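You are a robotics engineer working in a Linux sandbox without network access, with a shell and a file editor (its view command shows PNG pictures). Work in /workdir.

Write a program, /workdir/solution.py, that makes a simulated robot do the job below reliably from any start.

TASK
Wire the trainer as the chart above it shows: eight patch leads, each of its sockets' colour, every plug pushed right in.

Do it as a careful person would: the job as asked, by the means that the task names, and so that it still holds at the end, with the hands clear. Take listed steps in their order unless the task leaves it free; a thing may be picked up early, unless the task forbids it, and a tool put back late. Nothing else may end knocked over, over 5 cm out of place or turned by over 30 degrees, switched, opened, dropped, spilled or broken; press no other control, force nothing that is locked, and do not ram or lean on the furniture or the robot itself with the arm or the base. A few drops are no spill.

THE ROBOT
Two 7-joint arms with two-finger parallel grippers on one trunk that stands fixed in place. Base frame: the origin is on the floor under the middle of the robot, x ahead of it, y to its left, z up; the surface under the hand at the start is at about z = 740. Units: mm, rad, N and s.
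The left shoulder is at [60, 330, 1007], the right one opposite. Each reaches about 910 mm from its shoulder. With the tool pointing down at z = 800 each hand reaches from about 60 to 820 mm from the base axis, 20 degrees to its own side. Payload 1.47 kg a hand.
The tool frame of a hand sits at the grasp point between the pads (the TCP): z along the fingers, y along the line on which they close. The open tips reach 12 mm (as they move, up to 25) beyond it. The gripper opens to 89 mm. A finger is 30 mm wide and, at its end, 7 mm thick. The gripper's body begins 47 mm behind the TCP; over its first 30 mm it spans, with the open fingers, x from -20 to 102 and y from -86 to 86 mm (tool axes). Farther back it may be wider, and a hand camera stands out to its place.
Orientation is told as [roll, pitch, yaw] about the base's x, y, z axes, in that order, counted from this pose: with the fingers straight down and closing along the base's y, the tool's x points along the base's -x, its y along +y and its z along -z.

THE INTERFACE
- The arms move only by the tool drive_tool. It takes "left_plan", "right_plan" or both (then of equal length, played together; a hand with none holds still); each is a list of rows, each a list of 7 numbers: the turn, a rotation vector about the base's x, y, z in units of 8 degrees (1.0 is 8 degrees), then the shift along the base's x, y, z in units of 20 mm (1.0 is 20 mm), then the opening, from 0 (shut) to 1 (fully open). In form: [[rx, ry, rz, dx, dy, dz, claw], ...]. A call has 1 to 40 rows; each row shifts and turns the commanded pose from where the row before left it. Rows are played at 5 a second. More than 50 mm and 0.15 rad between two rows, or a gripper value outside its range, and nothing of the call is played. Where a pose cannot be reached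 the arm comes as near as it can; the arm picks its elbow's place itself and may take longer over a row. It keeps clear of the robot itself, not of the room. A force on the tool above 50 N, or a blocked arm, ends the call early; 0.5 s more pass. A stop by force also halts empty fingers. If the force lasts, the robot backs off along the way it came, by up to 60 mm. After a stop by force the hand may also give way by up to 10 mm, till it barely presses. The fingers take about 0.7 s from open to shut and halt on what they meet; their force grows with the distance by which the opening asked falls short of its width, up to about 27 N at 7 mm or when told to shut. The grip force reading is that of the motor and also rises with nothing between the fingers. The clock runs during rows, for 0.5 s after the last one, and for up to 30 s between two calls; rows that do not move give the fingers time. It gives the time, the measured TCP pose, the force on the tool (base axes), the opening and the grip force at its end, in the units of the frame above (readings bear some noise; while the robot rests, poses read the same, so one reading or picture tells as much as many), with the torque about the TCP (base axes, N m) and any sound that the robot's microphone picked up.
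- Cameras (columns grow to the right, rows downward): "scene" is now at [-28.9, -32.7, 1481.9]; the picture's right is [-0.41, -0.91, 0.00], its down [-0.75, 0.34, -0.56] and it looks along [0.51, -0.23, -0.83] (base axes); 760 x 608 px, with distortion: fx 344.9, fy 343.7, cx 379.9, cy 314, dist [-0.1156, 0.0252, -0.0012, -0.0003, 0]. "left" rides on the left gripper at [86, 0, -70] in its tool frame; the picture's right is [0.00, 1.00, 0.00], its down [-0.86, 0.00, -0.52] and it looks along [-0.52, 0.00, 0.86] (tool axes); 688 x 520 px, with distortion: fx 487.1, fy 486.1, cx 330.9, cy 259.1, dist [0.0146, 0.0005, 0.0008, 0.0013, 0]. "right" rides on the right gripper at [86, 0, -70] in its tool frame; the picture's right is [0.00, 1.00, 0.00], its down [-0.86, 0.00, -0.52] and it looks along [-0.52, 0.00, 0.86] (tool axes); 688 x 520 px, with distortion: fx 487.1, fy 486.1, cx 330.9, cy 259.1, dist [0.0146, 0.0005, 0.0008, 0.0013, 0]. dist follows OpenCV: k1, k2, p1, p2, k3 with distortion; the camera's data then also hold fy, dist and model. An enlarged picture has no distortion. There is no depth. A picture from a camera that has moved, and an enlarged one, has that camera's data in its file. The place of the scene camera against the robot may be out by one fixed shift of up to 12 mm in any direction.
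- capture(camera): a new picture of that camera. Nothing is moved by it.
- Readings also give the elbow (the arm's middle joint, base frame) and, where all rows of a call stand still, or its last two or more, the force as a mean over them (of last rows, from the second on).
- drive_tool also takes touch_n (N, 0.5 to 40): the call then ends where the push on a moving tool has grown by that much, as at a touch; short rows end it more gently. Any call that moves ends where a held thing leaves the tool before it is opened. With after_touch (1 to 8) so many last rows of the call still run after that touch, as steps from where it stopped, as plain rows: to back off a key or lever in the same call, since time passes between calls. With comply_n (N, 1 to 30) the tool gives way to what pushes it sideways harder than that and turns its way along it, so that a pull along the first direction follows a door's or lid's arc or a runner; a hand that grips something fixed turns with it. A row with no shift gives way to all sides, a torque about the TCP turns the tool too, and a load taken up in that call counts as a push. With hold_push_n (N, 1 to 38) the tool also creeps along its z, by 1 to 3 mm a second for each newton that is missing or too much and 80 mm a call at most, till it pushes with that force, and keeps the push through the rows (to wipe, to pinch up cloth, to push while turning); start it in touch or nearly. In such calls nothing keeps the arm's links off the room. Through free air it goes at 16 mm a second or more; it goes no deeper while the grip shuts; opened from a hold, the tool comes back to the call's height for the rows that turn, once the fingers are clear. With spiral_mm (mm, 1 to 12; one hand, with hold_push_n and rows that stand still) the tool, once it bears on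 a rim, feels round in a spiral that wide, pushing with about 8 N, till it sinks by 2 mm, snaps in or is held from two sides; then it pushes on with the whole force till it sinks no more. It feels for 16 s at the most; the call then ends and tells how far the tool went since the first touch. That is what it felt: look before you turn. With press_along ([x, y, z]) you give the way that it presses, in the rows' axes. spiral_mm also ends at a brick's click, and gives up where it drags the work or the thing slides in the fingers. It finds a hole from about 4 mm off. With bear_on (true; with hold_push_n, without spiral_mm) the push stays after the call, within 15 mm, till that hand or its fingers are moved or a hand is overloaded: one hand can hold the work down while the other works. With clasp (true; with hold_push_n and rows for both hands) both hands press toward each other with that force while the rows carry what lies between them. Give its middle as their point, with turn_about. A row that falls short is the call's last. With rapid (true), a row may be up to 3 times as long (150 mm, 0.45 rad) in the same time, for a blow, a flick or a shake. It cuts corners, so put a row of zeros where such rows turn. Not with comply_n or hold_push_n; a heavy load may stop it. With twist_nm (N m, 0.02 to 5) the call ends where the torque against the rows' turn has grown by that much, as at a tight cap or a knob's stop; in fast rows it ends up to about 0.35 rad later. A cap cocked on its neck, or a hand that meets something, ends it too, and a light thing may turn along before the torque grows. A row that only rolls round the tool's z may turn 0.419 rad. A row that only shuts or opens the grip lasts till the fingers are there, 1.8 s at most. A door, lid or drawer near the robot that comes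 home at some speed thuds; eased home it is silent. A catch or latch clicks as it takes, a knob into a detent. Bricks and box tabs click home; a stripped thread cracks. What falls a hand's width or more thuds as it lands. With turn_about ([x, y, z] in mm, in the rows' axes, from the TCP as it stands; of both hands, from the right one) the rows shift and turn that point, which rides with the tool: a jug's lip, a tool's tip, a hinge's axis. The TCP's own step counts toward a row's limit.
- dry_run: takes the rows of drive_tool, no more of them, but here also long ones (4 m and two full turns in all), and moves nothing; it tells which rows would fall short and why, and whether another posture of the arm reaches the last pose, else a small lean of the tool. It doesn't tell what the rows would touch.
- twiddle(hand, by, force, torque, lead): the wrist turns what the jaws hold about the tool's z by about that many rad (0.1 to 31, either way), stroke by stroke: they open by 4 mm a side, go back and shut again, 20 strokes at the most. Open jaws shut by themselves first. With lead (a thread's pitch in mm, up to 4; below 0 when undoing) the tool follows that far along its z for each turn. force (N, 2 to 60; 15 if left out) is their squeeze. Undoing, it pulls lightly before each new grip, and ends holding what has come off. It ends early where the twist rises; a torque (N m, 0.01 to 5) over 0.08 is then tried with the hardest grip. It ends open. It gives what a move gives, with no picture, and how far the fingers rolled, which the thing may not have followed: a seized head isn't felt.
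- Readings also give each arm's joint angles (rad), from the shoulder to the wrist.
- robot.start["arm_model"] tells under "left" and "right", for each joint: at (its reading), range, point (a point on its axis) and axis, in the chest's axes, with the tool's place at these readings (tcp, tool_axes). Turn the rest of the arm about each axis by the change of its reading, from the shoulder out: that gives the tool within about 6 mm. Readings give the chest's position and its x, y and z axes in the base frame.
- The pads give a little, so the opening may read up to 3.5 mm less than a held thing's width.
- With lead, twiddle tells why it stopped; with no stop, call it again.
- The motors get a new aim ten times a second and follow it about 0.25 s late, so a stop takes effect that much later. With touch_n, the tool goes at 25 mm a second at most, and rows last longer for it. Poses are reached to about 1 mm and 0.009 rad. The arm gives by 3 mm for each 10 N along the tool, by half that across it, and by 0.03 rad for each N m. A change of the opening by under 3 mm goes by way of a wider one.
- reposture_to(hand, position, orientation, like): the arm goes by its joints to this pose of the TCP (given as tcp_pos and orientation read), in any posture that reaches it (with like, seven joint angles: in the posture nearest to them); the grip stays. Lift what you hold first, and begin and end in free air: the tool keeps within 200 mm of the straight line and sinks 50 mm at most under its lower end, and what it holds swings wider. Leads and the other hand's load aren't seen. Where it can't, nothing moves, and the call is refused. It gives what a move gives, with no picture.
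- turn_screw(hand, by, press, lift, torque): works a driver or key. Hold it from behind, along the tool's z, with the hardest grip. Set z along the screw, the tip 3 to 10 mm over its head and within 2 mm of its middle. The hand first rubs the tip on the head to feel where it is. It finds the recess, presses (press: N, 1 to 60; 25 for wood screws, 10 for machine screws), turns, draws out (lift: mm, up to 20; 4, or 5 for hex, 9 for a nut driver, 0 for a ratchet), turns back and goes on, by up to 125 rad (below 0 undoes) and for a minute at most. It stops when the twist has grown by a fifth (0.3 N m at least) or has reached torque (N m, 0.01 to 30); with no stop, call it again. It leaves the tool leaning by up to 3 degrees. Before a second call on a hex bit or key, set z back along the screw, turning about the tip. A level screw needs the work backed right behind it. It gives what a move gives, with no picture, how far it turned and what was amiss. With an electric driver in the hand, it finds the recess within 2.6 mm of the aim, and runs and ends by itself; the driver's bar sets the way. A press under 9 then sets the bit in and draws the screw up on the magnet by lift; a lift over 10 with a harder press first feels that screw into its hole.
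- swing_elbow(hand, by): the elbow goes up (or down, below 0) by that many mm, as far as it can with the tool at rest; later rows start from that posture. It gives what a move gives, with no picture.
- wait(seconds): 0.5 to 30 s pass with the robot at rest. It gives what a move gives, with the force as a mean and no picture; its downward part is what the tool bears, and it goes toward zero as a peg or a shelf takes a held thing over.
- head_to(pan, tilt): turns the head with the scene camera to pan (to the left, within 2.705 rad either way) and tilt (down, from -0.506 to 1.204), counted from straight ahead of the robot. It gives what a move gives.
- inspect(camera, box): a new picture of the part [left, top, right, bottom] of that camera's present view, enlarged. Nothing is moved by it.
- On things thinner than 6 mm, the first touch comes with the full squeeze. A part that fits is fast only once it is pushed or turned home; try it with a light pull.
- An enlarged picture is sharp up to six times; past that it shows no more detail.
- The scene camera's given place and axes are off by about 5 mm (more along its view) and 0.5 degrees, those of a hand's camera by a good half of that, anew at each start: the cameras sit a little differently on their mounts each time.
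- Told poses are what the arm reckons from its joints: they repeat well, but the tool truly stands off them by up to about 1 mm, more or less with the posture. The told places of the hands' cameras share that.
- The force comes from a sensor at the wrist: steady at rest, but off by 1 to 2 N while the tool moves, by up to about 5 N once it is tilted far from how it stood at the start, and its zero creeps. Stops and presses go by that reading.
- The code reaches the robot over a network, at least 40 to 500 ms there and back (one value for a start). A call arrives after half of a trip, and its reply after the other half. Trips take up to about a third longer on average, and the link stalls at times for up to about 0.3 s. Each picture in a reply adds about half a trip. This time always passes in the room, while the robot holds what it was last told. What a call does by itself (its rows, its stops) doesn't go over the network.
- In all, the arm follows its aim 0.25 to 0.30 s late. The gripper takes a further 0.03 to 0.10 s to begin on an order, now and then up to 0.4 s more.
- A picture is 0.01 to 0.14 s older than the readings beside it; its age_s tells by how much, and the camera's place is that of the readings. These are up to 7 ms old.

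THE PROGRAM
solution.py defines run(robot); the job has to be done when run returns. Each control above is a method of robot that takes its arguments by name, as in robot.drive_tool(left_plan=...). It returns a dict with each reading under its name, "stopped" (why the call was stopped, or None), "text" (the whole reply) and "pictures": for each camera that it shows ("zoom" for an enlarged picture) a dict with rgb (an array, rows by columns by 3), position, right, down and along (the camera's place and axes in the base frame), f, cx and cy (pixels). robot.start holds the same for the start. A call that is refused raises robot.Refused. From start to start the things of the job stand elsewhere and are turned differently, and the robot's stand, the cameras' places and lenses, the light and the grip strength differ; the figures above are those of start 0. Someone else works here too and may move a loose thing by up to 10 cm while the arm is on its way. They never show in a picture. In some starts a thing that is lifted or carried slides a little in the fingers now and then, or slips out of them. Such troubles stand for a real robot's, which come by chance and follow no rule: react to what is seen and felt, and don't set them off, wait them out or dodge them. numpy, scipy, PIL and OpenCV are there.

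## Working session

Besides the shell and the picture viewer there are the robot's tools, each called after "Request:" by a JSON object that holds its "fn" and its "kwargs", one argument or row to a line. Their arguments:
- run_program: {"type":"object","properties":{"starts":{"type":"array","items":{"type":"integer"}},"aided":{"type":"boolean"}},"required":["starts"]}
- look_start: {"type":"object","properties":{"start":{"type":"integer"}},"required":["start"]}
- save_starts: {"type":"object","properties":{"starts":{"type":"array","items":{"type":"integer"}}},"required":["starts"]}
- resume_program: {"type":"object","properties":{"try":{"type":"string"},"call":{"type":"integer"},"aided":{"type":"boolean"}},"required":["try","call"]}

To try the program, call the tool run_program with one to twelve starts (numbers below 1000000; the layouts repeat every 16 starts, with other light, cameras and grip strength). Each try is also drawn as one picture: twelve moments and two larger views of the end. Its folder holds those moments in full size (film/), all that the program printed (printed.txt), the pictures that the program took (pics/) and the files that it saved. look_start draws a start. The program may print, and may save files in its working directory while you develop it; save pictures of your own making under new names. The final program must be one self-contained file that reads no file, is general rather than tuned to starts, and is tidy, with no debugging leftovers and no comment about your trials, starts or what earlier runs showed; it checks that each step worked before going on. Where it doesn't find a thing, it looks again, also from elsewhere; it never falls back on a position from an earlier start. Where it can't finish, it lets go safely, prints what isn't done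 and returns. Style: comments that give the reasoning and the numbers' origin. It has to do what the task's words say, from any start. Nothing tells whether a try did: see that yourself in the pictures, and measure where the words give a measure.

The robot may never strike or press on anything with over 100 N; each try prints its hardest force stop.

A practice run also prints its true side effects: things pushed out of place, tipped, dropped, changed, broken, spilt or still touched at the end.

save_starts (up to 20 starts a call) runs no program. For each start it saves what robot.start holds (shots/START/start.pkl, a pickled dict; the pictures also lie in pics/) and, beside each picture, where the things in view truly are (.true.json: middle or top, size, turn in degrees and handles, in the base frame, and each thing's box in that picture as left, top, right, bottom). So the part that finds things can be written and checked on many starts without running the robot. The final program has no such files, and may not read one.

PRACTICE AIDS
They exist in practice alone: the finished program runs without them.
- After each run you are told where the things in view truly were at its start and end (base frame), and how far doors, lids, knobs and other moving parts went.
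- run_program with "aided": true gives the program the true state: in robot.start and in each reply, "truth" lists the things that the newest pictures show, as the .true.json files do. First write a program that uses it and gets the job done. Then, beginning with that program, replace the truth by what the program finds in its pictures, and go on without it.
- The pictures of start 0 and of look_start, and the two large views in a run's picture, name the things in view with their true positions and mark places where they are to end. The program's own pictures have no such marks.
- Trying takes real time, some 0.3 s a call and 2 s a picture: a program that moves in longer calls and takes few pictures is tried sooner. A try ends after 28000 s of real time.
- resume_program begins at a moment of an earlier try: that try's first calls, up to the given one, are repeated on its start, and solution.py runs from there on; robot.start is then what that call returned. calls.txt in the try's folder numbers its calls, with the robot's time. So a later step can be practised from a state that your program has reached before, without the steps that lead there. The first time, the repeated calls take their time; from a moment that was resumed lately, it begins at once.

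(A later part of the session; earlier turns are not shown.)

```bash
cd /workdir; sed -n 1,425p src/60_job.py
```

```text
# How a lead is handled on the way to its first socket: the arm's plan, the poses that lift the lead,
# carry it over and lay its free plug down, and that plug as it is to lie.
Laying = namedtuple("Laying", "cost plan lift over lay free")


class Lead:
    """One line of the chart."""

    def __init__(self, upper, lower, colour):
        self.upper, self.lower, self.colour = upper, lower, colour
        # Once finished, it hangs in a loop over these lower sockets, and a plug put in there
        # afterwards would pinch its cord. So it waits for them with one plug on the bench.
        self.span = set(range(min(lower, upper + 8), max(lower, upper + 8) + 1))
        self.free = None        # its plug on the bench, as last seen or as it was laid
        self.setbacks = 0


class Job:
    """Each lead is lifted by one plug, which goes into the lower socket; on the way there its other
    plug is laid in front of the trainer, from where it is later taken to the upper socket. So one
    hand is enough for a lead, and the two take turns."""

    def __init__(self, robot):
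        self.rig = Rig(robot)
        self.litter = Litter()
        self.colours, self.leads = [None] * 16, []
        self.plugged = set()        # sockets that have their plug
        self.begun = []             # leads in the order in which they were laid out
        self.failed = []            # (plug as it lay, grip) of each try to take one that failed
        self.missed = []            # ways into sockets that failed
        self.tried = []             # places to which plugs have been moved
        self.grip, self.held = USUAL, None      # the last grip, and its plug in the tool's axes
        self.near = {}              # hand: the bench frame as its camera last saw it from close by
        self.trouble = None         # the last setback

    @property
    def bench(self):
        return self.rig.bench

    def anchor(self, lead):
        """The socket of a lead that has just one plug in, else None."""
        ends = self.plugged & {lead.upper, lead.lower}
        return ends.pop() if len(ends) == 1 else None

    def waiting(self, colour=None):
        return [lead for lead in self.begun if self.anchor(lead) is not None and colour in (None, lead.colour)]

    def owned(self, plug):
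        return any(plug.matches(lead.free) for lead in self.waiting())

    def set_plugged(self, sockets):
        """A cord arcs out of its plug, and a finished lead's loop stands about 85 mm off the face."""
        self.plugged = sockets
        spheres = [(SOCKETS[s] + 60 * FACE_N, 40) for s in sockets] + [
            ((SOCKETS[lead.upper] + SOCKETS[lead.lower]) / 2 + [-85, 0, 25], 60)
            for lead in self.leads if {lead.upper, lead.lower} <= sockets]
        self.rig.cords = np.array([[*self.bench.point(centre), radius] for centre, radius in spheres]).reshape(-1, 4)

    # ---- finding the trainer and reading the chart ----

    def wide_views(self):
        """Pictures in which to seek the trainer, from more and more places."""
        rig = self.rig
        view = View(rig.robot.start["pictures"]["scene"])
        middle = [*view.size * 0.25, *view.size * 0.75]
        yield view
        yield rig.zoom(middle)
        for hand in HANDS:
            yield rig.look(hand)
        for hand in HANDS:
            # The hands start high over the bench, and may be what hides it.
            rig.drive(hand, [shifted(rig.pose(hand), [-30, 130 * SIDE[hand], 20])])
            yield rig.look(hand)
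        yield rig.zoom(middle)
        for tilt in (0.9, 0.6):
            for pan in (0.0, 0.45, -0.45, 0.9, -0.9):
                rig.call("head_to", pan=pan, tilt=tilt)
                yield rig.zoom(middle)

    def note_colours(self, view, bench):
        self.colours = [new or old for old, new in zip(self.colours, socket_colours(view, bench))]

    def find_bench(self):
        """Find the trainer roughly, then to a millimetre with a hand's camera."""
        rig = self.rig
        rough = next((b for b in (find_trainer(v, BENCH_Z) for v in self.wide_views()) if b), None)
        if rough is None:
            raise Setback("the trainer isn't in sight")
        rig.bench = Bench([*rough.origin[:2], BENCH_Z], rough.yaw)
        first = HANDS[int(rough.origin[1] < 0)]
        for (distance, aside), hand in itertools.product(((420, 30), (470, 70)), (first, OTHER[first])):
            self.begin(hand)
            view = rig.look_at(hand, self.bench.point([-60, aside * SIDE[hand], 50]), distance, (30, 15, 45), 40)
            bench = view and find_trainer(view, BENCH_Z)
            if bench:
                self.note_colours(view, bench)
                rig.bench = refit_bench(bench, [(view, ring_pixels(view, bench, self.colours))])
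                self.litter.note(view, self.bench, ())
                DEV_log("bench", self.bench.origin, np.degrees(self.bench.yaw))  # DEV
                return
        raise Setback("no hand's camera could make out the sockets")

    def scene_view(self, corners):
        """An enlarged picture of these bench-frame points, with the head turned to them."""
        rig, corners = self.rig, self.bench.point(corners)
        way = corners.mean(0) - View(rig.robot.start["pictures"]["scene"]).eye
        rig.call("head_to", pan=float(np.arctan2(way[1], way[0])),
                 tilt=float(min(1.2, np.arctan2(-way[2], np.hypot(*way[:2])))))
        view = View(rig.picture("scene"))
        uv = view.project(corners)
        return rig.zoom([*np.maximum(uv.min(0) - 8, 0), *np.minimum(uv.max(0) + 8, view.size)])

    def learn_chart(self):
        for hand in HANDS:
            self.park(hand)
        corners = [(x, y, z) for x, z in ((BOX_FRONT, 20), (BENCH_BACK, 440)) for y in (-CHART_SIDE, CHART_SIDE)]
        for hand in (None,) + HANDS:
            if hand is None:
                view = self.scene_view(corners)
                # The scene camera's place is too uncertain to go by the bench frame of the hands.
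                bench = find_trainer(view, BENCH_Z) or self.bench
            else:
                self.begin(hand)
                view = self.rig.look_at(hand, self.bench.point(CHART_FOOT + 90 * CHART_UP), 500, (60, 50, 70))
                bench = self.bench
            if view:
                self.note_colours(view, bench)
                self.leads = [Lead(upper, lower, self.colours[lower]) for upper, lower in read_chart(view, bench, self.colours)]
                if self.leads:
                    return
        raise Setback("the chart can't be read")

    # ---- taking turns ----

    def park(self, hand):
        """Put a hand high up at its own side, out of the other one's way and out of the picture."""
        if hand not in self.rig.parked and self.rig.reach(hand, [
                ((self.bench.point([x, y * SIDE[hand], 350]), TOOL_DOWN), (560 - y) / 80 + abs(x + 150) / 150)
                for x in (-60, -150, -260) for y in (560, 490, 420)]):
            self.rig.parked.add(hand)

    def begin(self, hand):
        self.park(OTHER[hand])
        self.rig.parked.discard(hand)

    def hands(self, y=0.0):
        """The hands, the better one first for work at this y of the bench frame: near the middle
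        that which is out, else that of the side."""
        return sorted(HANDS, key=lambda hand: 200 * (hand in self.rig.parked) - y * SIDE[hand])

    def go(self, hand, poses, speed=150.0, **options):
        """Drive through the poses, and make sure that the tool got there."""
        rig = self.rig
        if not rig.drive(hand, poses, speed, **options):
            raise Setback("the %s hand was stopped: %s" % (hand, rig.now["stopped"]))
        position, axes = rig.pose(hand)
        if np.linalg.norm(position - poses[-1][0]) > 6 or angle_between(axes, poses[-1][1]) > 0.06:
            raise Setback("the %s hand fell short of its pose" % hand)

    def holding(self, hand):
        """A plug's 13 mm read as about 12 between the pads."""
        return self.rig.claw[hand] == 0 and self.rig.width(hand) > 9

    def check_hold(self, hand):
        if not self.holding(hand):
            raise Setback("the %s plug slipped out of the fingers" % self.held.colour)

    # ---- plugs on the bench ----

    def survey(self, spot, distance=440, **options):
        """Look at a part of the bench. Returns the picture and the plugs that lie there."""
        view = None
        for hand in self.hands(spot[1]):
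            if view is None:
                self.begin(hand)
                view = self.rig.look_at(hand, self.bench.point([*spot, 0]), distance, **options)
        found = self.litter.note(view, self.bench, self.plugged) if view else []
        DEV_log("survey", np.round(spot), " ".join("%s(%d,%d) %.2f c%d/%d" % (p.colour[0], *self.bench.local(p.face)[:2], p.outline, *crowding(p)) for p in found))  # DEV
        return view, found

    def hand_room(self, pose):
        """How far the gripper's body and camera stay from the plugs that are in, and their cords' first stretch."""
        centres, radii = map(np.array, zip(*Arm.HAND_BALLS[:-2]))
        plugs = self.bench.point(SOCKETS[list(self.plugged), None] + np.outer([20, 40, 60], FACE_N)).reshape(-1, 1, 3)
        return (np.linalg.norm(pose[0] + centres @ pose[1].T - plugs, axis=2) - radii).min(initial=np.inf)

    def failures(self, plug, grip=None):
        """How often it has failed to take a plug as it lies now, by this grip or by any."""
        return sum(plug.matches(other, 8) and (grip is None or grip[:3] == tried[:3]) for other, tried in self.failed)

    def grips(self, plug, kinds=USUAL_GRIPS):
        """The grips of these kinds that have room round a lying plug, as (cost, grip), best first."""
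        slants, twists, behinds = kinds
        found = []
        for slant, twist in itertools.product(slants, twists):
            options = []
            for behind, opening in itertools.product(behinds, (OPEN, NARROW)):
                grip = Grip(slant, twist, behind)
                # Turned by a degree, the 30 mm of a pad need 0.6 mm more room for the plug.
                grip = grip._replace(opening=opening + 0.6 * abs(skew(grip)))
                cords, high = crowding(plug, grip)
                if high < 8 and bite(grip) > 9 and not self.failures(plug, grip):
                    options.append((cords / 12 + (opening < OPEN) / 2 + abs(slant - slants[0]) / 30 + abs(skew(grip)) / 12
                                    + (twist > 90) + 2 * askew(grip) + abs(behind - GRIP_BEHIND) / 25 + self.under_loops(plug.at(behind)), grip))
            found += sorted(options)[:1]
        return sorted(o for o in found if o[0] < 7 or kinds is ANY_GRIPS)

    def under_loops(self, point):
        """A cost for fingers that come down where the loops of finished leads may hang over the bench."""
        x, y, _ = self.bench.local(point)
        near = any({lead.upper, lead.lower} <= self.plugged and abs(y - SOCKETS[[lead.upper, lead.lower], 1].mean()) < 90
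                   for lead in self.leads)
        return near * np.clip((x + 170) / 20, 0, 2.5)

    def plan_taking(self, hand, plug, grip, onward=()):
        """A plan from over a lying plug, round it, and on through further poses."""
        grasp = grasp_pose(plug, self.bench, grip)
        if min(self.hand_room(shifted(grasp, height * UP)) for height in (0, 35, 70)) < 12:
            return Plan.none(hand)
        return self.rig.plan(hand, [hover_pose(grasp), shifted(grasp, 75 * UP), grasp, *onward])

    def look_closely(self, hand, plug):
        """A lying plug as seen from just over it. Its own cord may stand up between it and the camera;
        a step to the side then uncovers it."""
        rig, hover, sightings = self.rig, self.rig.aim[hand], []
        for aside in (0, 14, -14):
            if aside:
                self.go(hand, [shifted(hover, aside * hover[1][:, 1] + 10 * UP)], 80)
            view = rig.look(hand)
            sightings += [p for p in lying_plugs(view, self.bench, self.plugged, [plug.colour]) if p.matches(plug)]
            DEV_log("close look", [((p.face - plug.face)[:2].round(1).tolist(), round(p.outline, 2)) for p in sightings])  # DEV
            if any(p.outline > 0.6 for p in sightings):
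                break
        if not sightings and coloured(view, plug, [plug.colour]) < 0.9:
            raise Setback("the %s plug isn't where it was" % plug.colour)
        return max(sightings, key=lambda p: p.outline, default=plug)

    def take(self, plug, grip, plan, cord=False):
        """Pick up a lying plug, or a stretch of cord, till it is clear of the bench."""
        rig, hand = self.rig, plan.hand
        self.begin(hand)
        self.failed.append((plug, grip))
        DEV_log("take", hand, plug.colour, self.bench.local(plug.face), plug.pin, grip, crowding(plug, grip), plan.cost)  # DEV
        if abs(rig.claw[hand] * FULL_OPEN - grip.opening) > 1:
            rig.grip(hand, grip.opening)
        if not rig.travel(hand, plan.first, plan.costs):
            raise Setback("no way to the %s plug" % plug.colour)
        plug = plug if cord else self.look_closely(hand, plug)
        grasp = grasp_pose(plug, self.bench, grip)
        # Straight down, so that the camera doesn't shove the plug along by its cord, and by feel,
        # since a finger may get into a hanging loop.
        self.go(hand, [shifted(grasp, 75 * UP)], 110)
        if not rig.drive(hand, [shifted(grasp, 8 * UP)], 25, touch_n=4.0) and rig.pose(hand)[0][2] - grasp[0][2] > 9:
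            raise Setback("the fingers came down on something")
        self.close_on(hand, plug, grip, cord)
        self.failed.pop()

    def touch_down(self, hand, plug, grip, blind):
        """From just over the bench: feel for it, with the fingers round a plug. Returns their pose and the
        grip that they will get there. The cord may pull the plug along, or shove it as the camera presses
        on it. Then they follow; where it keeps drawing back, they make do with a hold nearer its face."""
        rig = self.rig
        for shortest in (-7, -7, -9, -14):
            grasp = grasp_pose(plug, self.bench, grip)
            rig.drive(hand, [shifted(grasp, -5 * UP)], 15, touch_n=2.0)
            off = rig.pose(hand)[0] - grasp[0]
            DEV_log("touch", off)  # DEV
            likely = Plug(plug.colour, plug.face + np.clip(off, -2, 2.5), plug.pin)
            seen = not blind and plug_at_hand(rig.look(hand), likely) or likely
            # A plug that sits well is seen 2 mm ahead of its place from a slant of 60 degrees, give or take 2.
            ahead, aside = np.array([plug.pin, np.cross(UP, plug.pin)]) @ (seen.at(grip.behind) - likely.at(grip.behind))
            ahead -= 4 * np.cos(np.radians(grip.slant)) * (seen is not likely)
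            turned = np.degrees(np.arcsin(np.cross(plug.pin, seen.pin)[2]))
            # Too far ahead, a plug that is turned would be caught by its cone, and stay turned.
            if shortest < ahead < 4.5 - abs(turned) / 3 and abs(aside) < 4.5 and abs(turned) < 13:
                if off[2] > 5.5:
                    raise Setback("the fingers came down on something")
                return grasp, grip._replace(behind=grip.behind + ahead * (ahead < -4.5))
            if ahead < -20 and rig.width(hand) < RELEASE:       # its face has to get back in between the pads
                rig.grip(hand, NARROW)
            plug = Plug(plug.colour, plug.at(-ahead - 2) + aside * np.cross(UP, plug.pin), plug.pin).turned(
                turned - np.clip(turned, -6, 6), grip.behind)
            DEV_log("follow %.1f %.1f %.0f" % (ahead, aside, turned))  # DEV
            height = (off[2] + 4) * UP
            rig.drive(hand, [shifted(grasp, height), shifted(grasp_pose(plug, self.bench, grip), height)], 25, touch_n=4.0)
        raise Setback("the %s plug keeps sliding from between the fingers" % plug.colour)

    def close_on(self, hand, plug, grip, cord=False):
        """From just over the bench: shut the fingers on a plug or a cord, and lift it clear."""
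        rig = self.rig
        grasp, grip = self.touch_down(hand, plug, grip, blind=cord or grip.twist != 0 or grip.slant > 90)
        rig.grip(hand, 0)
        # On a plug's cone they would close further, and on a plug and a cord less far.
        if not (1 < rig.width(hand) < 5.5 if cord else 11.2 < rig.width(hand) < 14):
            rig.grip(hand, grip.opening)
            raise Setback("the fingers didn't close on the %s lead alone" % plug.colour)
        self.grip, self.held = grip, usual_hold(plug.colour, grip)
        DEV_log("closed", round(grip.behind, 1), rig.width(hand))  # DEV
        self.go(hand, [shifted(grasp, 25 * UP)], 80)

    def put_down(self, hand, grasp):
        """Lower the held plug from just over this pose, let it go and back off."""
        rig = self.rig
        rig.drive(hand, [shifted(grasp, -3 * UP)], 20, touch_n=2.0)
        rig.grip(hand, min(OPEN, self.grip.opening))
        self.go(hand, [shifted(rig.aim[hand], 60 * UP), hover_pose(grasp)], 120)

    def change_grip(self, hand, place):
        """The hand leans as for the usual grip, just over the place, and holds the plug pin up. Set its tail
        down and loosen the fingers, so that it drops flat between them; then take it anew. They stay close
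        round it meanwhile, since a cord with a kink would spring it round."""
        self.rig.drive(hand, [shifted(grasp_pose(place, self.bench), -5 * UP)], 15, touch_n=2.0)
        DEV_log("change grip", self.rig.pose(hand)[0] - grasp_pose(place, self.bench)[0])  # DEV
        self.rig.grip(hand, CAGE)
        self.close_on(hand, place, USUAL)

    def carry(self, hand, plug, poses):
        """Carry a plug that has just been taken, and feel for its cord. If that is caught, or plugged
        in after all, the plug is put back. A lead weighs next to nothing, and a socket holds 10 N."""
        rig, passed = self.rig, [self.rig.aim[hand], *poses]
        try:
            self.go(hand, poses, 125, touch_n=6.0)
        except Setback:
            if self.holding(hand):
                self.failed += [(plug, self.grip)] * 2
                leg = np.argmin([min(np.linalg.norm(p[0] - rig.aim[hand][0]) + 100 * angle_between(p[1], rig.aim[hand][1])
                                     for p in line_of_poses(a, b, 3)) for a, b in zip(passed, passed[1:])])
                self.go(hand, passed[leg::-1], 80, touch_n=15.0)
                self.put_down(hand, shifted(passed[0], -25 * UP))
            raise

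    def lanes(self, lead, way, litter):
        """Where a lead's free plug may be laid while the other goes this way into its socket, as (cost, plug),
        best first: on bare bench in front of the trainer and along it, pointing away from the socket."""
        bench, socket, room, same, options = self.bench, way.socket, litter.room(), litter.room([lead.colour]), {}
        kin = np.array([other.free.face for other in self.waiting(lead.colour) if other is not lead]).reshape(-1, 3)
        plugs = np.array([p.at(GRIP_BEHIND) for p in litter.plugs]).reshape(-1, 3)
        # A lead that has to wait lies farthest out, and on no other lead.
        waits = bool(lead.span - self.plugged - {socket})
        for x, toward, lean, far in itertools.product(range(-210, -149, 15), (1, -1), (0, 15), (70, 100, 130, 160)):
            pin = turn(UP, toward * lean) @ [0, toward, 0]
            tail = np.array([x, SOCKETS[socket, 1] + toward * far, BODY_R])
            plug = Plug(lead.colour, bench.point(tail + PLUG_LEN * pin), bench.way(pin))
            body, dragged = (litter.index(bench, plug.at(np.arange(a, b, 8))) for a, b in ((-16, 70), (-PIN_LEN - DRAG, -16)))
            line = lead_line(bench, socket, plug)
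            on_others = max(0, 15 - room[litter.index(bench, line)].min()) / 10 + (nearest(plugs, line) < 25).sum()
            cost = (max(0, 42 - room[body].min()) / 5 + max(0, 20 - room[dragged].min()) / 12
                    # It lands up to 35 mm off along the lane and 20 across. The fingers can stand on a cord, but not on a plug.
                    + np.maximum(0, 45 - nearest(plugs, plug.at(np.arange(-16, 55, 10)))).sum() / 14
                    + max(0, 60 - same[body].min()) / 30 + np.maximum(0, 100 - nearest(kin, plug.face[None])).sum() / 25
                    + max(0, 60 - self.hand_room(grasp_pose(plug, bench))) / 15
                    + max(0, BENCH_FRONT + 50 - (tail + (PLUG_LEN + PIN_LEN + DRAG) * pin)[0]) / 12
                    # At 205 mm from tail to tail the cord has too little slack to curl up behind the plug.
                    + abs(np.linalg.norm(tail - SOCKETS[socket] - PLUG_LEN * FACE_N) - 205) / 22
                    + self.under_loops(plug.at(GRIP_BEHIND))
                    + 0.8 * (far < 160)     # it may land 25 mm nearer, where the camera has no room
                    + 2.0 * (toward * way.azimuth < 0)      # laid away from the hand's side, the cord gets a coil
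                    + 1.5 * (waits and toward * SOCKETS[socket, 1] < 0)     # the other side is needed for its own leads
                    + (abs(x + 200) / 40 + 1.6 * on_others if waits else abs(x + 175) / 60 + 0.4 * on_others))
            options.setdefault((toward, far, x < -170), []).append((cost, plug))
        # Of lanes that are much the same to the arm, only the best is kept.
        return sorted((min(alike, key=lambda o: o[0]) for alike in options.values()), key=lambda o: o[0])

    def berths(self, lead, litter, fars=(115, 130, 145, 160, 175), outmost=-225):
        """Where a lead's free plug may be set down by hand, as (cost, plug): much as in a lane, but it needs
        no more room than the fingers do. Leaning out, it would bring the camera down on its cord."""
        bench, room, socket, options = self.bench, litter.room(), self.anchor(lead), {}
        socket = lead.lower if socket is None else socket
        # A cord with a coil in it is shorter, and draws the plug back.
        best_stretch = 200 - 10 * min(lead.setbacks, 3)
        for x, toward, lean, far in itertools.product(range(outmost, -149, 15), (1, -1), (0, 15, 30), fars):
            pin = turn(UP, toward * lean) @ [0, toward, 0]
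            tail = np.array([x, SOCKETS[socket, 1] + toward * far, BODY_R])
            plug = Plug(lead.colour, bench.point(tail + PLUG_LEN * pin), bench.way(pin))
            stretch, edge = np.linalg.norm(tail - SOCKETS[socket] - PLUG_LEN * FACE_N), bench.local(plug.face)[0] - BENCH_FRONT
            if stretch < 225 and edge > 25:
                cost = (max(0, 30 - room[litter.index(bench, plug.at(np.arange(-16, 50, 6)))].min()) / 3
                        + max(0, 50 - self.hand_room(grasp_pose(plug, bench))) / 12 + self.under_loops(plug.at(GRIP_BEHIND))
                        + np.clip(45 - camera_room(bench, plug, socket), 0, 30) / 20
                        + min(abs(stretch - best_stretch), 50) / 20 + max(0, 60 - edge) / 20 + (lean / 20) ** 2)
                options.setdefault((toward, far < 140, x < -175, lean), []).append((cost, plug))
        return [min(alike, key=lambda o: o[0]) for alike in options.values()]

    def places(self, plug):
        """Where a loose plug may be moved to, as (cost, plug): beside or in front of the trainer,
        clear of other leads and pointing toward the middle."""
        bench, room, found = self.bench, self.litter.room(), []
        for x, y, swing in itertools.product(range(-190, -60, 30), range(-375, 400, 30), (0, -20, 20, -45, 45, -90, 90, 135, -135, 180)):
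            place = Plug(plug.colour, bench.point([x, y, BODY_R]), turn(UP, swing) @ plug.pin)
            away = np.linalg.norm(place.face - plug.face)
            if (x < -125 or abs(y) > 230) and 80 < away < 400 and bench.local(place.at(PLUG_LEN))[0] > BENCH_FRONT + 40:
                clear = room[self.litter.index(bench, place.at(np.arange(-10, 50, 10)))].min()
                found.append((away / 120 + max(0, 40 - clear) / 5 + 2 * (1 + bench.way([0, np.sign(y), 0]) @ place.pin), place))
        return found

    def least_turned(self, places, pin):
        """The places in order for a plug that now points along `pin`. Those that it has been laid at
        before, to no avail, come last."""
        return [p for _, p in sorted(places, key=lambda o: o[0] + abs(np.radians(swing(self.bench, pin, o[1].pin)))
                                     + 3 * sum(o[1].matches(p, 40) for p in self.tried))]

    def moves(self, plug, places, usable, hands, to_change=False):
        """Ways to take a plug by any grip that reaches it, and bring it to one of the places at which
        usable(place) holds: (place, grip, poses, plan), the better ones first."""
        grips = [grip for _, grip in self.grips(plug, STEEP_GRIPS if to_change else ANY_GRIPS)
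                 if self.failures(plug) < 5 and not (to_change and askew(grip))]
        takes = [take for hand in hands for take in itertools.islice(
            ((hand, grip) for grip in grips if self.plan_taking(hand, plug, grip).cost < 7), 4)]
        places = filter(usable, self.least_turned(places, plug.pin)[:24]) if takes else ()
        for place, (hand, grip) in ((p, t) for p in itertools.islice(places, 5) for t in takes):
            poses = moving_poses(self.bench, plug, grip, place, USUAL if to_change else squared(grip))
            plan = self.plan_taking(hand, plug, grip, poses)
            if plan.cost < 7:
                yield place, grip, poses, plan

    def move_plug(self, plug, places, usable):
        """Lay a plug at the best of the usable places. Returns it as it was laid, or None if there is no way."""
        for place, grip, poses, plan in self.moves(plug, places, usable, self.hands(self.bench.local(plug.face)[1])):
            DEV_log("move plug", plug.colour, self.bench.local(plug.face), "to", self.bench.local(place.face), place.pin, tuple(grip), plan.cost)  # DEV
            self.tried.append(place)
            self.take(plug, grip, plan)
            self.carry(plan.hand, plug, poses)
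            self.put_down(plan.hand, shifted(poses[-1], -16 * UP))
            return place
        return None
```

```bash
cd /workdir; sed -n 425,720p src/60_job.py
```

```text
        return None

    def pull_cord(self, end, near, places):
        """Where a plug can't be gripped or isn't in sight: pinch the cord that runs on from the plug
        `end`, near a point, lift it and lay it along one of the places. Returns that place, or None."""
        rig, bench = self.rig, self.bench
        spot = np.maximum(bench.local((near + end.face) / 2)[:2], [-80, -np.inf])
        view = self.survey(spot)[0]
        stretches = bare_cords(view, bench, self.plugged, end.colour, near) if view else []
        if stretches:
            tails = [Plug(end.colour, s.at(-way * PLUG_LEN), way * s.pin) for s in stretches for way in (1, -1)]
            misfits = np.reshape(cord_misfits(view, end, tails, 0), (-1, 2)).min(1)
            DEV_log("stretches", [(bench.local(s.face)[:2].round().tolist(), round(float(m), 1)) for s, m in zip(stretches, misfits)])  # DEV
            stretches = ([s for s, misfit in zip(stretches, misfits) if misfit < min(misfits.min() + 5, 30)]
                         or [s for s in stretches if max(bench.local([s.face, near])[:, 0]) < BENCH_FRONT + 35])
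        # Upright fingers pinch best. Leaning ones do it with their corner, 12 mm from their middle.
        pinches = sorted(((k / 2 + abs(slant - 90) / 15 + abs(twist) / 25, stretch.turned(twist + flip, 0),
                           Grip(slant, 0, 12 * np.sign(slant - 90)))
                          for k, stretch in enumerate(stretches[:6]) for slant in (90, 75, 105, 60, 120)
                          for twist in (0, -25, 25, -50, 50) for flip in (0, 180) if slant != 90 or abs(twist) < 50),
                         key=lambda o: o[0])
        for hand, (_, stretch, grip) in itertools.product(self.hands(spot[1]), pinches):
            if self.failures(stretch) or self.plan_taking(hand, stretch, grip).cost > 7:
                continue
            grasp, length = grasp_pose(stretch, bench, grip), min(np.linalg.norm(stretch.face - near) + 30, 150)
            for place in self.least_turned(places, near - stretch.face)[:6]:
                # The plug hangs, touches down with its pin and falls over as the hand draws back.
                onward = [shifted(grasp, (point - stretch.face) * [1, 1, 0] + height * UP) for point, height in (
                    (stretch.face, 60), (place.at(-PIN_LEN), length + 15), (place.at(length - PIN_LEN), 30))]
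                plan = self.plan_taking(hand, stretch, grip, onward)
                if plan.cost < 7:
                    DEV_log("pull cord", end.colour, bench.local(stretch.face), "to", bench.local(place.face), place.pin, tuple(grip), plan.cost)  # DEV
                    self.tried.append(place)
                    self.take(stretch, grip, plan, cord=True)
                    rig.drive(hand, onward, 125, touch_n=4.0)
                    rig.grip(hand, OPEN)
                    return place
        return None

    def set_aside(self, hand, lead):
        """Lay the held plug on the bench, in front of the trainer."""
        rig, bench, anchor = self.rig, self.bench, self.anchor(lead)
        pose = rig.pose(hand)
        rise = READY - bench.local(pose[0])[2]
        if rise > 20:
            self.go(hand, [shifted(pose, rise * UP)], 25, touch_n=6.0)
        berths = self.berths(lead, self.litter)
        for place in self.least_turned(berths, pose[1] @ self.held.pin + 2 * pose[1][:, 2]):
            target = grasp_pose(place, bench, squared(self.grip))
            plan = rig.plan(hand, [shifted(target, 130 * UP), shifted(target, 16 * UP)])
            root = place.face if anchor is None else self.tail(anchor)
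            if plan.cost < 9 and np.isfinite(rig.swivel_costs(rig.joints(hand)[None], plan, root)).any():
                lead.free = place
                rig.swivel(plan, root)
                self.go(hand, [shifted(target, 16 * UP)], 25, touch_n=6.0)
                self.put_down(hand, target)
                return
        raise Setback("the %s hand can't lay its plug flat" % hand)

    def let_go(self, hand, lead):
        """Where the hand can't be turned to lay its plug flat, it lets go as low as it gets."""
        rig, bench = self.rig, self.bench
        x, _, z = bench.local(rig.pose(hand)[0])
        clear = shifted(rig.aim[hand], bench.way([min(0, -170 - x), 0, max(0, 180 - z)]))
        rig.drive(hand, [clear], 25, touch_n=6.0)
        rig.drive(hand, [shifted(rig.aim[hand], -bench.local(clear[0])[2] * UP)], 25, touch_n=3.0)
        lead.free = Plug(lead.colour, rig.pose(hand)[0], clear[1] @ self.held.pin)
        rig.grip(hand, OPEN)

    # ---- sockets ----

    def way_in(self, socket, hand):
        """The best way for a hand into a socket, between the plugs already there, or None. It comes
        to the lower row from the side, and to the upper one from half above."""
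        held, options = usual_hold(None), []
        for azimuth in (90, 80, 70, 55, 47, 40, 33, 25, 15, 0, -20, -38, -55, -70, -80):
            way = WayIn(self.bench, hand, socket, azimuth * SIDE[hand])
            fingers, body = way.room(self.plugged - {socket}), self.hand_room(way.pose(held, -PIN_LEN))
            misses = sum((w.socket, w.hand) == (socket, hand) and abs(w.azimuth - way.azimuth) < 12 for w in self.missed)
            if fingers > (2.5 if socket < 8 else -1):
                way.cost = (abs(abs(azimuth) - (35 if socket < 8 else 80)) / 20 + 3 * (azimuth < 0) + misses
                            + max(0, 8 - fingers) / 4 + max(0, 12 - body) / 3)
                options.append(way)
        best = None
        for way in sorted(options, key=lambda w: w.cost):
            if way.cost < (best.cost if best else 12):
                way.plan = self.rig.plan(hand, [way.entry(), *way.in_and_out(held)], keep=30)
                way.cost += way.plan.cost
                best = way if way.cost < (best.cost if best else 12) else best
        DEV_log("way in", socket, hand, best and (round(best.cost, 1), best.azimuth))  # DEV
        return best

    def ways_in(self, socket):
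        ways = [way for way in (self.way_in(socket, hand) for hand in HANDS) if way]
        if not ways:
            raise Setback("neither hand can get at socket %d" % socket)
        return sorted(ways, key=lambda way: way.cost)

    def line_up(self, way):
        """From the standoff, measure the socket and how the plug sits in the fingers."""
        rig, hand = self.rig, way.hand
        bench, held, likely = self.near.get(hand, self.bench), None, usual_hold(self.held.colour, self.grip)
        free = [s for s in range(16) if s not in self.plugged and np.linalg.norm(SOCKETS[s] - SOCKETS[way.socket]) < 130]
        # The lead's own cord may hide the socket; a step to the side uncovers it.
        for aside in (0, 13, -13):
            self.go(hand, [way.standoff(self.held, aside)], 80)
            self.check_hold(hand)
            view = rig.look(hand)
            held = held or gripped_plug(view, rig.pose(hand), likely)
            rings = ring_pixels(view, bench, self.colours, free)
            if rings:
                bench = self.near[hand] = refit_bench(bench, [(view, rings)], free_yaw=False)
            way.hole = bench.point(SOCKETS[way.socket])
            if way.socket in rings:
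                way.hole = view.on_plane(rings[way.socket], way.hole, way.out)[0]
            DEV_log("rings", list(rings), "bench", bench.origin - self.bench.origin, "hole", way.hole - bench.point(SOCKETS[way.socket]))  # DEV
            if held and (way.socket in rings or len(rings) > 3):
                break
        good = held and abs(slant_of(held) - SLANT) < 15
        # Where the plug can't be made out it most likely sits badly; only the next time is it the light.
        if not good and all(other.socket != way.socket for other in self.missed):
            raise Setback("the %s plug sits badly in the fingers" % likely.colour)
        self.held = held if good else likely

    def tip(self, way):
        """The held pin's tip from the socket's mouth: how deep in, how far back, how far aside."""
        position, axes = self.rig.pose(way.hand)
        return np.array([-way.out, way.back, way.aside]) @ (position + axes @ self.held.at(-PIN_LEN) - way.hole)

    def probe(self, way, hops):
        """Feel for the socket at each of the offsets in turn. Returns the one at which the pin went in.
        The pin is lifted between tries, since sliding it over the face turns the plug in the fingers."""
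        rig, hand, clear = self.rig, way.hand, 9.0
        for hop in hops:
            self.go(hand, [way.pose(self.held, clear, *hop)], 60)
            before = self.tip(way)  # DEV
            # A pin that misses stops dead at the face; one that is in slides on with 2 to 3 N.
            rig.drive(hand, [way.pose(self.held, -9, *hop)], 9, touch_n=6.0)
            DEV_log("probe", hop, "from", before, "to", self.tip(way), "F", np.array([-way.out, way.back, way.aside]) @ rig.force(hand))  # DEV
            self.check_hold(hand)
            if self.tip(way)[0] > 5:
                return hop
            clear = 4.5 - self.tip(way)[0]
            self.go(hand, [way.pose(self.held, clear, *hop)], 40)
        return None

    def push(self, way, hop, zero):
        """Push the plug on in steps, till it has snapped in and bears well over the 10 N that this takes,
        or bears 24 N, or something stands on the face. Returns whether it does: the pin, if it hasn't gone
        on at all by then, or the fingers' corners, where the hold was short or they have slid along the
        plug. The arm yields sideways under the load, which would wedge the pin, so each step takes back what it
        has yielded; much of that gets a step of its own."""
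        rig, hand, on_face = self.rig, way.hand, False
        tip = first = self.tip(way)
        aim = np.r_[tip[0], hop]
        for _ in range(10):
            off = np.clip(hop - tip[1:], -2, 2)
            aim += np.r_[4 * (np.linalg.norm(off) < 1.6), 0.8 * off]
            if not rig.drive(hand, [way.pose(self.held, -aim[0], *aim[1:])], 12):
                break
            tip, load, snapped = self.tip(way), (rig.force(hand) - zero) @ way.out, "snap" in rig.sounds
            DEV_log("stage", "snap" in rig.sounds, aim, tip, "F", np.array([-way.out, way.back, way.aside]) @ (rig.force(hand) - zero))  # DEV
            on_face = tip[0] > PIN_LEN + 4.3 + self.grip.behind - GRIP_BEHIND or load > 24 and tip[0] < first[0] + 2 and not snapped
            if on_face or load > (14 if snapped else 24):
                break
        rig.drive(hand, [way.pose(self.held, -self.tip(way)[0], *hop)], 25)
        DEV_log("push", "snap" in rig.sounds, self.tip(way), "F", np.array([-way.out, way.back, way.aside]) @ (rig.force(hand) - zero))  # DEV
        return on_face

    def hold_anew(self, way, hop):
        """With the pin in the socket and the fingers open: take the plug where it is usually held. One that
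        is only half in may have sagged, and is then sought further down the face."""
        rig, hand, depth = self.rig, way.hand, min(self.tip(way)[0], PIN_LEN - 1)
        self.held, self.grip = Plug(self.held.colour, self.held.at(self.grip.behind - GRIP_BEHIND), self.held.pin), USUAL
        for sag in (0, 6):
            if sag:
                rig.grip(hand, RELEASE + 5)
            self.go(hand, [shifted(way.pose(self.held, -depth, *hop), self.bench.way(-sag * FACE_UP))], 20)
            rig.grip(hand, 0)
            if self.holding(hand):
                break
        self.check_hold(hand)

    def seat(self, way, hop, zero):
        """Push a plug whose pin has found the socket right in, and let go. Where the fingers meet the face
        first, they take a fresh hold further back."""
        rig, hand, short = self.rig, way.hand, self.grip.behind < GRIP_BEHIND
        for count in range(5):
            on_face, snapped = self.push(way, hop, zero), "snap" in rig.sounds
            if on_face and not snapped and count == 0 and not short:
                break       # the pin may be beside the socket, so the plug mustn't be let go
            rig.grip(hand, RELEASE)
            DEV_truth(self, way)  # DEV
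            if snapped and (not on_face or count > 0):
                return
            self.hold_anew(way, hop)
        raise Setback("the %s plug didn't snap into socket %d" % (self.held.colour, way.socket))

    def plug_in(self, way):
        # The socket takes a pin from a little under 2 mm off.
        for hops in ([(1.8, 0), (-1.8, 0), (0, 1.8), (0, -1.8)], [(2.2, 2.2), (-2.2, -2.2), (2.2, -2.2), (-2.2, 2.2)]):
            self.line_up(way)
            self.rig.sounds, zero = self.rig.sounds.replace("snap", ""), self.rig.force(way.hand)
            hop = self.probe(way, [(0, 0)] + hops)
            if hop:
                return self.seat(way, hop, zero)
        raise Setback("the pin didn't go into socket %d" % way.socket)

    def insert(self, way):
        """From the entry: put the held plug right in and let go, or else bring it back there."""
        rig, hand = self.rig, way.hand
        try:
            self.plug_in(way)
        except Setback:
            self.missed.append(way)
            if self.holding(hand):
                self.go(hand, [way.pose(self.held, 12), way.standoff(self.held), way.entry()], 60)
            raise
        self.set_plugged(self.plugged | {way.socket})
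        seen, clear = way.way_out(rig.aim[hand])
        self.go(hand, [seen], 90)
        rig.look(hand)  # DEV
        self.go(hand, [clear], 130, opening=OPEN)

    def check_sockets(self):
        """Look down on the trainer, and strike off the sockets that have lost their plug: those whose
        place is bare from each of two sides."""
        rig, lost, seen = self.rig, set(self.plugged), set()
        rig.sounds = ""
        for aside in (40, -40):
            for hand in self.hands() if lost else ():
                self.begin(hand)
                # The fingers hide what lies beyond the middle of the picture.
                view = rig.look_at(hand, self.bench.point([50, aside, FACE_Z]), 400, (15, 25, 5))
                if view:
                    fingers, plugs = hull_mask(view, view.fingers), {s: seated_plug(self.bench, s) for s in lost}
                    DEV_log("sockets", " ".join("%d:%.2f" % (s, coloured(view, p, COLOURS)) for s, p in plugs.items()))  # DEV
                    shown = {s for s, p in plugs.items() if view.shows(p.at(25), 10) and not view.sample(fingers, p.rims()[None]).any()}
                    lost -= {s for s in shown if coloured(view, plugs[s], COLOURS) > 0.45}
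                    seen |= shown
                    break
        self.set_plugged(self.plugged - (lost & seen))

    # ---- a lead's first end ----

    def plan_lead(self, lead, plug, way, seconds):
        """Plan to lift a lead by this lying plug, lay the other one where it can be taken to the
        second socket, and go into the first. Returns the best Laying, or None."""
        bench, best = self.bench, None
        # Lifted from over it, the other plug leaves the bench without a swing; but the reach may be too short for that.
        mate = (self.litter.joined(bench, plug)[1] + [plug])[0]
        for inward in (0, 70, 140):
            lift = lifting_poses(bench, plug, mate.face - bench.way([inward, 0, 0]))
            plan = self.plan_taking(way.hand, plug, USUAL, lift) if lift else Plan.none(way.hand)
            if plan.cost < 6:
                break
        else:
            return None
        # The hanging plug is lower than the trainer and its cords, so it goes round the corner.
        x = bench.local(plan.pose[0])[0]
        round_corner = [shifted(plan.pose, bench.way([-150 - x, 0, 0]))] if x > -110 else []
        plan = self.rig.extend(plan, round_corner)
        for cost, free in self.lanes(lead, way, self.litter.without(bench, plug)):
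            if best and cost > best.cost - 0.5 or plan.cost == np.inf:
                break
            # If it can't be taken from there by the usual grip, it will cost a change of grip.
            cost += min(6, *(self.plan_carrying(free, second, way.socket).cost + (second.hand != way.hand)
                             for second in seconds)) / 3
            # The plug is headed halfway between the wall and the way it will point in the socket, if it
            # can be: from there the hand swivels to the socket without putting a curl in the cord.
            for heading in HEADINGS:
                pin = bench.way(turn(UP, -np.sign(way.azimuth) * heading)[:, 0])
                lay = laying_poses(bench, free, pin) + [hanging_pose(bench, way.ready(free), pin, READY)]
                whole = self.rig.link(self.rig.extend(plan, lay), way.plan, free.at(PLUG_LEN))
                total = cost + whole.cost / 2 + 0.8 * (heading != HEADINGS[0])
                if whole.cost < 9 and (best is None or total < best.cost):
                    best = Laying(total, whole, lift, round_corner + lay[:1], lay[1:], free)
                if whole.cost < 2:
                    break
        return best

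    def loose_plugs(self, lead):
        """The plugs of a lead's colour that belong to no plugged lead, in one part of the bench after
        another. The side of its socket comes first."""
        # The fingers hide what lies beyond the middle of a picture, so each search is from other places.
        side, (dx, dy) = np.sign(SOCKETS[lead.lower, 1]), self.rig.rng.uniform(-45, 45, 2) * (lead.setbacks > 0)
        spots = [(x + dx, (y + dy) * side) for x, y in ((-40, 290), (130, 330), (-150, 330), (-130, 0), (30, 520), (-110, -230), (100, -330))]
        if lead.free:       # a lead was on its way to the socket
            spots.insert(0, (-140, (SOCKETS[lead.lower, 1] + self.bench.local(lead.free.face)[1]) / 2))
        for spot in spots:
            found = self.survey(spot)[1]
            for other in self.waiting(lead.colour):
                if not any(other.free.matches(p) for p in self.litter.plugs):
                    self.find_free_plug(other)
            found = [p for p in found if p.colour == lead.colour and p.outline > 0.55 and not self.owned(p)]
            if found:
```

```bash
cd /workdir; sed -n 720,971p src/60_job.py
```

```text
            if found:
                yield sorted(found, key=self.awkwardness)

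    def awkwardness(self, plug):
        """A lead whose other plug is free too lies on top. Those near the sockets go first, as that
        clears the strip where free plugs are laid."""
        x, y = self.bench.local(plug.face)[:2]
        return (6 * (1 - plug.outline) + 2 * self.failures(plug) + abs(y) / 200 + max(0, x + 100) / 100
                + sum(min(crowding(mate)[0], 60) / 25 for mate in self.litter.joined(self.bench, plug)[1][:1]))

    def choose_laying(self, lead, plugs, ways, seconds):
        """The best way to begin a lead by one of these plugs, as (plug, grip, way in, Laying), or None."""
        best = (np.inf, None)
        options = [(self.awkwardness(plug) + cost + way.cost / 2, plug, grip, way)
                   for plug in plugs if self.failures(plug) < 3 for cost, grip in self.grips(plug) for way in ways]
        for cost, plug, grip, way in sorted(options, key=lambda o: o[0]):
            laying = cost < best[0] - 1.5 and self.plan_lead(lead, plug, way, seconds)
            if laying and cost + laying.cost / 2 < best[0]:
                best = (cost + laying.cost / 2, (plug, grip, way, laying))
        return best[1]

    def bring_out(self, plugs, usable):
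        """None of these plugs can be taken as it lies: move one to a place at which it can, else to any."""
        return (any(self.move_plug(plug, self.places(plug), test) for test in (usable, bool) for plug in plugs)
                or any(self.pull_cord(plug, plug.face, self.places(plug)) for plug in plugs))

    def first_end(self, lead):
        ways, seconds = self.ways_in(lead.lower), self.ways_in(lead.upper)
        for found in self.loose_plugs(lead):
            choice = self.choose_laying(lead, found, ways, seconds)
            if choice:
                break
            if self.bring_out(found, lambda place: any(self.plan_lead(lead, place, way, seconds) for way in ways)):
                raise Setback("a lead had to be moved first")
        else:
            raise Setback("no %s lead could be taken" % lead.colour)
        plug, grip, way, laying = choice
        DEV_log("lay", self.bench.local(plug.face), round(laying.cost, 1), self.bench.local(laying.free.face), laying.free.pin, "heading", laying.lay[0][1] @ usual_hold(None).pin)  # DEV
        self.take(plug, grip, laying.plan)
        self.carry(way.hand, plug, laying.lift)
        self.litter, lead.free = self.litter.without(self.bench, plug), laying.free
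        self.begun = [other for other in self.begun if other is not lead] + [lead]
        self.go(way.hand, laying.over, 150, gently=True)
        self.go(way.hand, laying.lay, 110)
        self.litter.add(self.bench, laying.free)
        self.rig.swivel(way.plan, laying.free.at(PLUG_LEN))
        self.insert(way)
        # Before anything else is laid beside it, it is noted where the free plug came to lie.
        if self.next_lead() is not lead:
            self.find_free_plug(lead)

    # ---- a lead's second end ----

    def find_free_plug(self, lead):
        """Note where the free plug of a lead with one plug in lies. False if it isn't found.

        Other plugs of its colour may lie near it. It is one that wasn't known as a loose lead's, to
        which the cord can be traced from the socket, and near where it should be. Waiting leads of the
        same colour claim their own plugs by the same signs. Doubts count as mm off that place: 150 is
        the most for a sure plug, and 300 for any."""
        bench, loose = self.bench, [p for p in self.litter.plugs if not self.owned(p)]

        def doubts(owner, view, found):
            seated = seated_plug(bench, self.anchor(owner), lead.colour)
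            return [min(150, np.linalg.norm(p.face - owner.free.face)) + 100 * (1 - p.outline) + 4 * min(misfit, 25)
                    + any(p.matches(q) for q in loose) * (60 if misfit < 25 else 1000)
                    + 1000 * (np.linalg.norm(p.at(PLUG_LEN) - seated.at(PLUG_LEN)) > CORD_LEN + 10)
                    for p, misfit in zip(found, cord_misfits(view, seated, found))]

        # The fingers hide what lies beyond the middle of a picture, so that is aimed at the socket's row.
        x, y = SOCKETS[self.anchor(lead), 0] - 50, SOCKETS[self.anchor(lead), 1]
        middle = (y + bench.local(lead.free.face)[1]) / 2
        best = (300, None)
        for spot, distance, tilts in (((x, middle), 370, (10, 25)), ((x, middle), 440, (30, 15)),
                                      ((x, y + 90), 470, (10, 25)), ((x, y - 90), 470, (10, 25))):
            view, found = self.survey(spot, distance, tilts=tilts)
            found = [p for p in found if p.colour == lead.colour and p.outline > 0.5]
            if found:
                owners = self.waiting(lead.colour)
                table = np.array([doubts(owner, view, found) for owner in owners])
                table = np.where(table < [[300 if owner is lead else 150] for owner in owners], table, 300)
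                DEV_log("free plug doubts", [o.lower for o in owners], table.round().tolist())  # DEV
                for i, j in zip(*linear_sum_assignment(table)):
                    DEV_log("free plug", owners[i].lower, bench.local(found[j].face), found[j].pin, "expected", bench.local(owners[i].free.face), owners[i].free.pin)  # DEV
                    if table[i, j] < 150:
                        owners[i].free = found[j]
                    if owners[i] is lead and table[i, j] < best[0]:
                        best = (table[i, j], found[j])
            # A doubtful plug is accepted only when all pictures have shown no better one.
            if best[0] < 150:
                break
        lead.free = best[1] or lead.free
        return best[1] is not None

    def tail(self, socket):
        return seated_plug(self.bench, socket).at(PLUG_LEN)

    def carrying_poses(self, plug, way):
        return [shifted(grasp_pose(plug, self.bench), 40 * UP), hanging_pose(self.bench, way.ready(plug), plug.pin, READY)]

    def plan_carrying(self, plug, way, anchor):
        """A plan for taking the free plug of the lead in socket `anchor` to another socket."""
        if camera_room(self.bench, plug, anchor) < 12:
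            return Plan.none(way.hand)
        plan = self.plan_taking(way.hand, plug, USUAL, self.carrying_poses(plug, way))
        return self.rig.link(plan, way.plan, self.tail(anchor))

    def take_as_it_lies(self, plug, ways, anchor):
        """Take a free plug by the usual grip. Returns it and its way in, or None if there is no room for that."""
        best = (np.inf, None)
        options = [(cost + way.cost / 2 + (way.hand in self.rig.parked) / 2, grip, way)
                   for cost, grip in self.grips(plug) for way in ways if cost < 4 and not self.failures(plug)]
        for cost, grip, way in sorted(options, key=lambda o: o[0]):
            plan = self.plan_carrying(plug, way, anchor) if cost < best[0] - 0.5 else Plan.none(way.hand)
            if plan.cost < 9 and cost + plan.cost / 2 < best[0]:
                best = (cost + plan.cost / 2, (grip, way, plan))
        if best[1]:
            grip, way, plan = best[1]
            self.take(plug, grip, plan)
            return plug, way
        return None

    def take_by_berth(self, lead, ways, berths):
        """Take a free plug by a steep grip, and change to the usual one at a berth. Returns the plug as it lay
        there and its way in, or None if there is no way."""
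        rig, plug, anchor = self.rig, lead.free, self.anchor(lead)
        for way in sorted(ways, key=lambda way: way.cost + (way.hand in rig.parked)):
            for place, grip, poses, plan in self.moves(plug, berths, lambda place: self.plan_carrying(
                    place, way, anchor).cost < 6, [way.hand], to_change=True):
                onward = [grasp_pose(place, self.bench), *self.carrying_poses(place, way)]
                plan = rig.link(rig.extend(plan, onward), way.plan, self.tail(anchor))
                if plan.cost < 9:
                    DEV_log("berth", plug.colour, self.bench.local(plug.face), plug.pin, "to", self.bench.local(place.face), place.pin, tuple(grip), plan.cost)  # DEV
                    self.tried.append(place)
                    self.take(plug, grip, plan)
                    self.carry(way.hand, plug, poses)
                    self.litter, lead.free = self.litter.without(self.bench, plug, 0), place
                    self.change_grip(way.hand, place)
                    return place, way
        return None

    def second_end(self, lead):
        anchor, bench = self.anchor(lead), self.bench
        found = self.find_free_plug(lead)
        plug, ways = lead.free, self.ways_in(lead.upper + lead.lower - anchor)
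        rest = self.litter.without(bench, plug, 0)
        berths = self.berths(lead, rest)
        taken = found and (self.take_as_it_lies(plug, ways, anchor) or self.take_by_berth(lead, ways, berths))
        if not taken:
            place = found and self.move_plug(plug, berths, lambda place: any(
                self.plan_carrying(place, way, anchor).cost < 6 for way in ways))
            # A plug that isn't in sight most likely hangs over the bench's edge. Held by its cord,
            # a plug can be laid only near its socket, and the cord then springs it 20 mm further out.
            near = plug.face if found else bench.point([BENCH_FRONT - 120, SOCKETS[anchor, 1], 0])
            place = place or self.pull_cord(seated_plug(bench, anchor, lead.colour), near, self.berths(lead, rest, (30, 55), -195))
            if place:
                self.litter, lead.free = rest, place
            else:
                lead.setbacks += 2      # nothing has changed, so there is little hope in looking again
            raise Setback("the free %s plug couldn't be taken as it lay" % lead.colour)
        plug, way = taken
        poses = self.carrying_poses(plug, way)
        if cord_overhead(self.rig.look(way.hand)):
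            # As the hand turns, the cord would hook on to the camera and pull its other plug out. Drawn nearly
            # straight, it slips off sideways; and the turn is made by feel.
            pull = (plug.at(PLUG_LEN) - self.tail(anchor)) * [1, 1, 0]
            taut = shifted(self.rig.aim[way.hand], (CORD_LEN - 40) * unit(pull) - pull)
            poses = [taut, shifted(taut, 100 * UP), poses[-1], way.entry()]
            DEV_log("cord overhead", pull)  # DEV
        self.carry(way.hand, plug, poses)
        self.litter = rest
        self.rig.swivel(way.plan, self.tail(anchor))
        self.insert(way)

    # ---- the whole job ----

    def agenda(self):
        """The leads that wait with one plug in, the last laid first, and the others in the order of their lower
        sockets: the two middle ones, then the right half outward and the left. So each hand comes in over
        empty sockets."""
        todo = [lead for lead in self.leads if not {lead.upper, lead.lower} <= self.plugged and lead.setbacks < PATIENCE]
        waiting = [lead for lead in reversed(self.waiting()) if lead in todo]
        return waiting, sorted((lead for lead in todo if lead not in waiting), key=lambda lead: LOWER_ORDER.index(lead.lower))

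    def next_lead(self):
        """A lead is finished as soon as its loop will cover no empty socket and no other lead lies on it."""
        waiting, fresh = self.agenda()
        ready = [lead for lead in waiting[:1] if not any(other.lower in lead.span for other in fresh)]
        return (ready + fresh + [None])[0]

    def get_clear(self, lead):
        """After a setback: put down what is held, and take the fingers out of the leads."""
        rig = self.rig
        for hand in set(HANDS) - rig.parked:
            for step in (self.set_aside, self.let_go):
                if self.holding(hand):
                    self.attempt(step, hand, lead, tidy=False)
            if rig.claw[hand] == 0:
                rig.grip(hand, RELEASE)
            if self.bench and self.bench.gap(rig.pose(hand)[0]) < 130:
                self.withdraw(hand)

    def withdraw(self, hand):
        """Draw the fingers back along themselves and lift them, by feel, since one may be in a loop of cord.
        Where that holds them, they try again a little to each side."""
        rig, pose = self.rig, self.rig.aim[hand]
        for aside in (0, 30, -30):
            start = shifted(pose, aside * pose[1][:, 1] + abs(aside) / 2 * UP)
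            back = shifted(start, -70 * pose[1][:, 2] + 10 * UP)
            if rig.drive(hand, [start, back, shifted(back, 40 * UP)], 125, touch_n=5.0):
                break

    def attempt(self, step, *args, tidy=True):
        """Do a step. False after a setback."""
        try:
            step(*args)
            return True
        except Exception as setback:
            DEV_log("SETBACK", setback if isinstance(setback, Setback) else "BUG " + __import__("traceback").format_exc())  # DEV
            self.trouble = setback
            if tidy:
                self.attempt(self.get_clear, *(args or [None]), tidy=False)
            return False

    def wire(self):
        while self.next_lead():
            lead = self.next_lead()
            DEV_log("=== lead", lead.upper, lead.lower, self.anchor(lead))  # DEV
            lead.setbacks += not self.attempt(self.first_end if self.anchor(lead) is None else self.second_end, lead)
            DEV_shot(self)  # DEV
            # A plug that is pulled out pops.
            if "pop" in self.rig.sounds or not self.next_lead():
                self.attempt(self.check_sockets)

    def run(self):
        if all(any(self.attempt(step) for _ in range(3)) for step in (self.find_bench, self.learn_chart)):
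            # The right hand works first, and may lay a plug on the left: see what lies there.
            self.attempt(self.survey, (-80, 230), tidy=False)
            self.wire()
        for hand in HANDS if self.bench else ():
            any(self.attempt(self.park, hand, tidy=False) for _ in range(2))
        DEV_shot(self)  # DEV
        empty = sorted(set(range(16)) - self.plugged)
        if empty:
            print("Not done: no plug in " + ", ".join("%s socket %d" % (("upper", "lower")[s // 8], s % 8 + 1) for s in empty)
                  + " (counted from the left). Last trouble: %s." % self.trouble)
        else:
            print("All eight leads are in.")


def run(robot):
    Job(robot).run()
```

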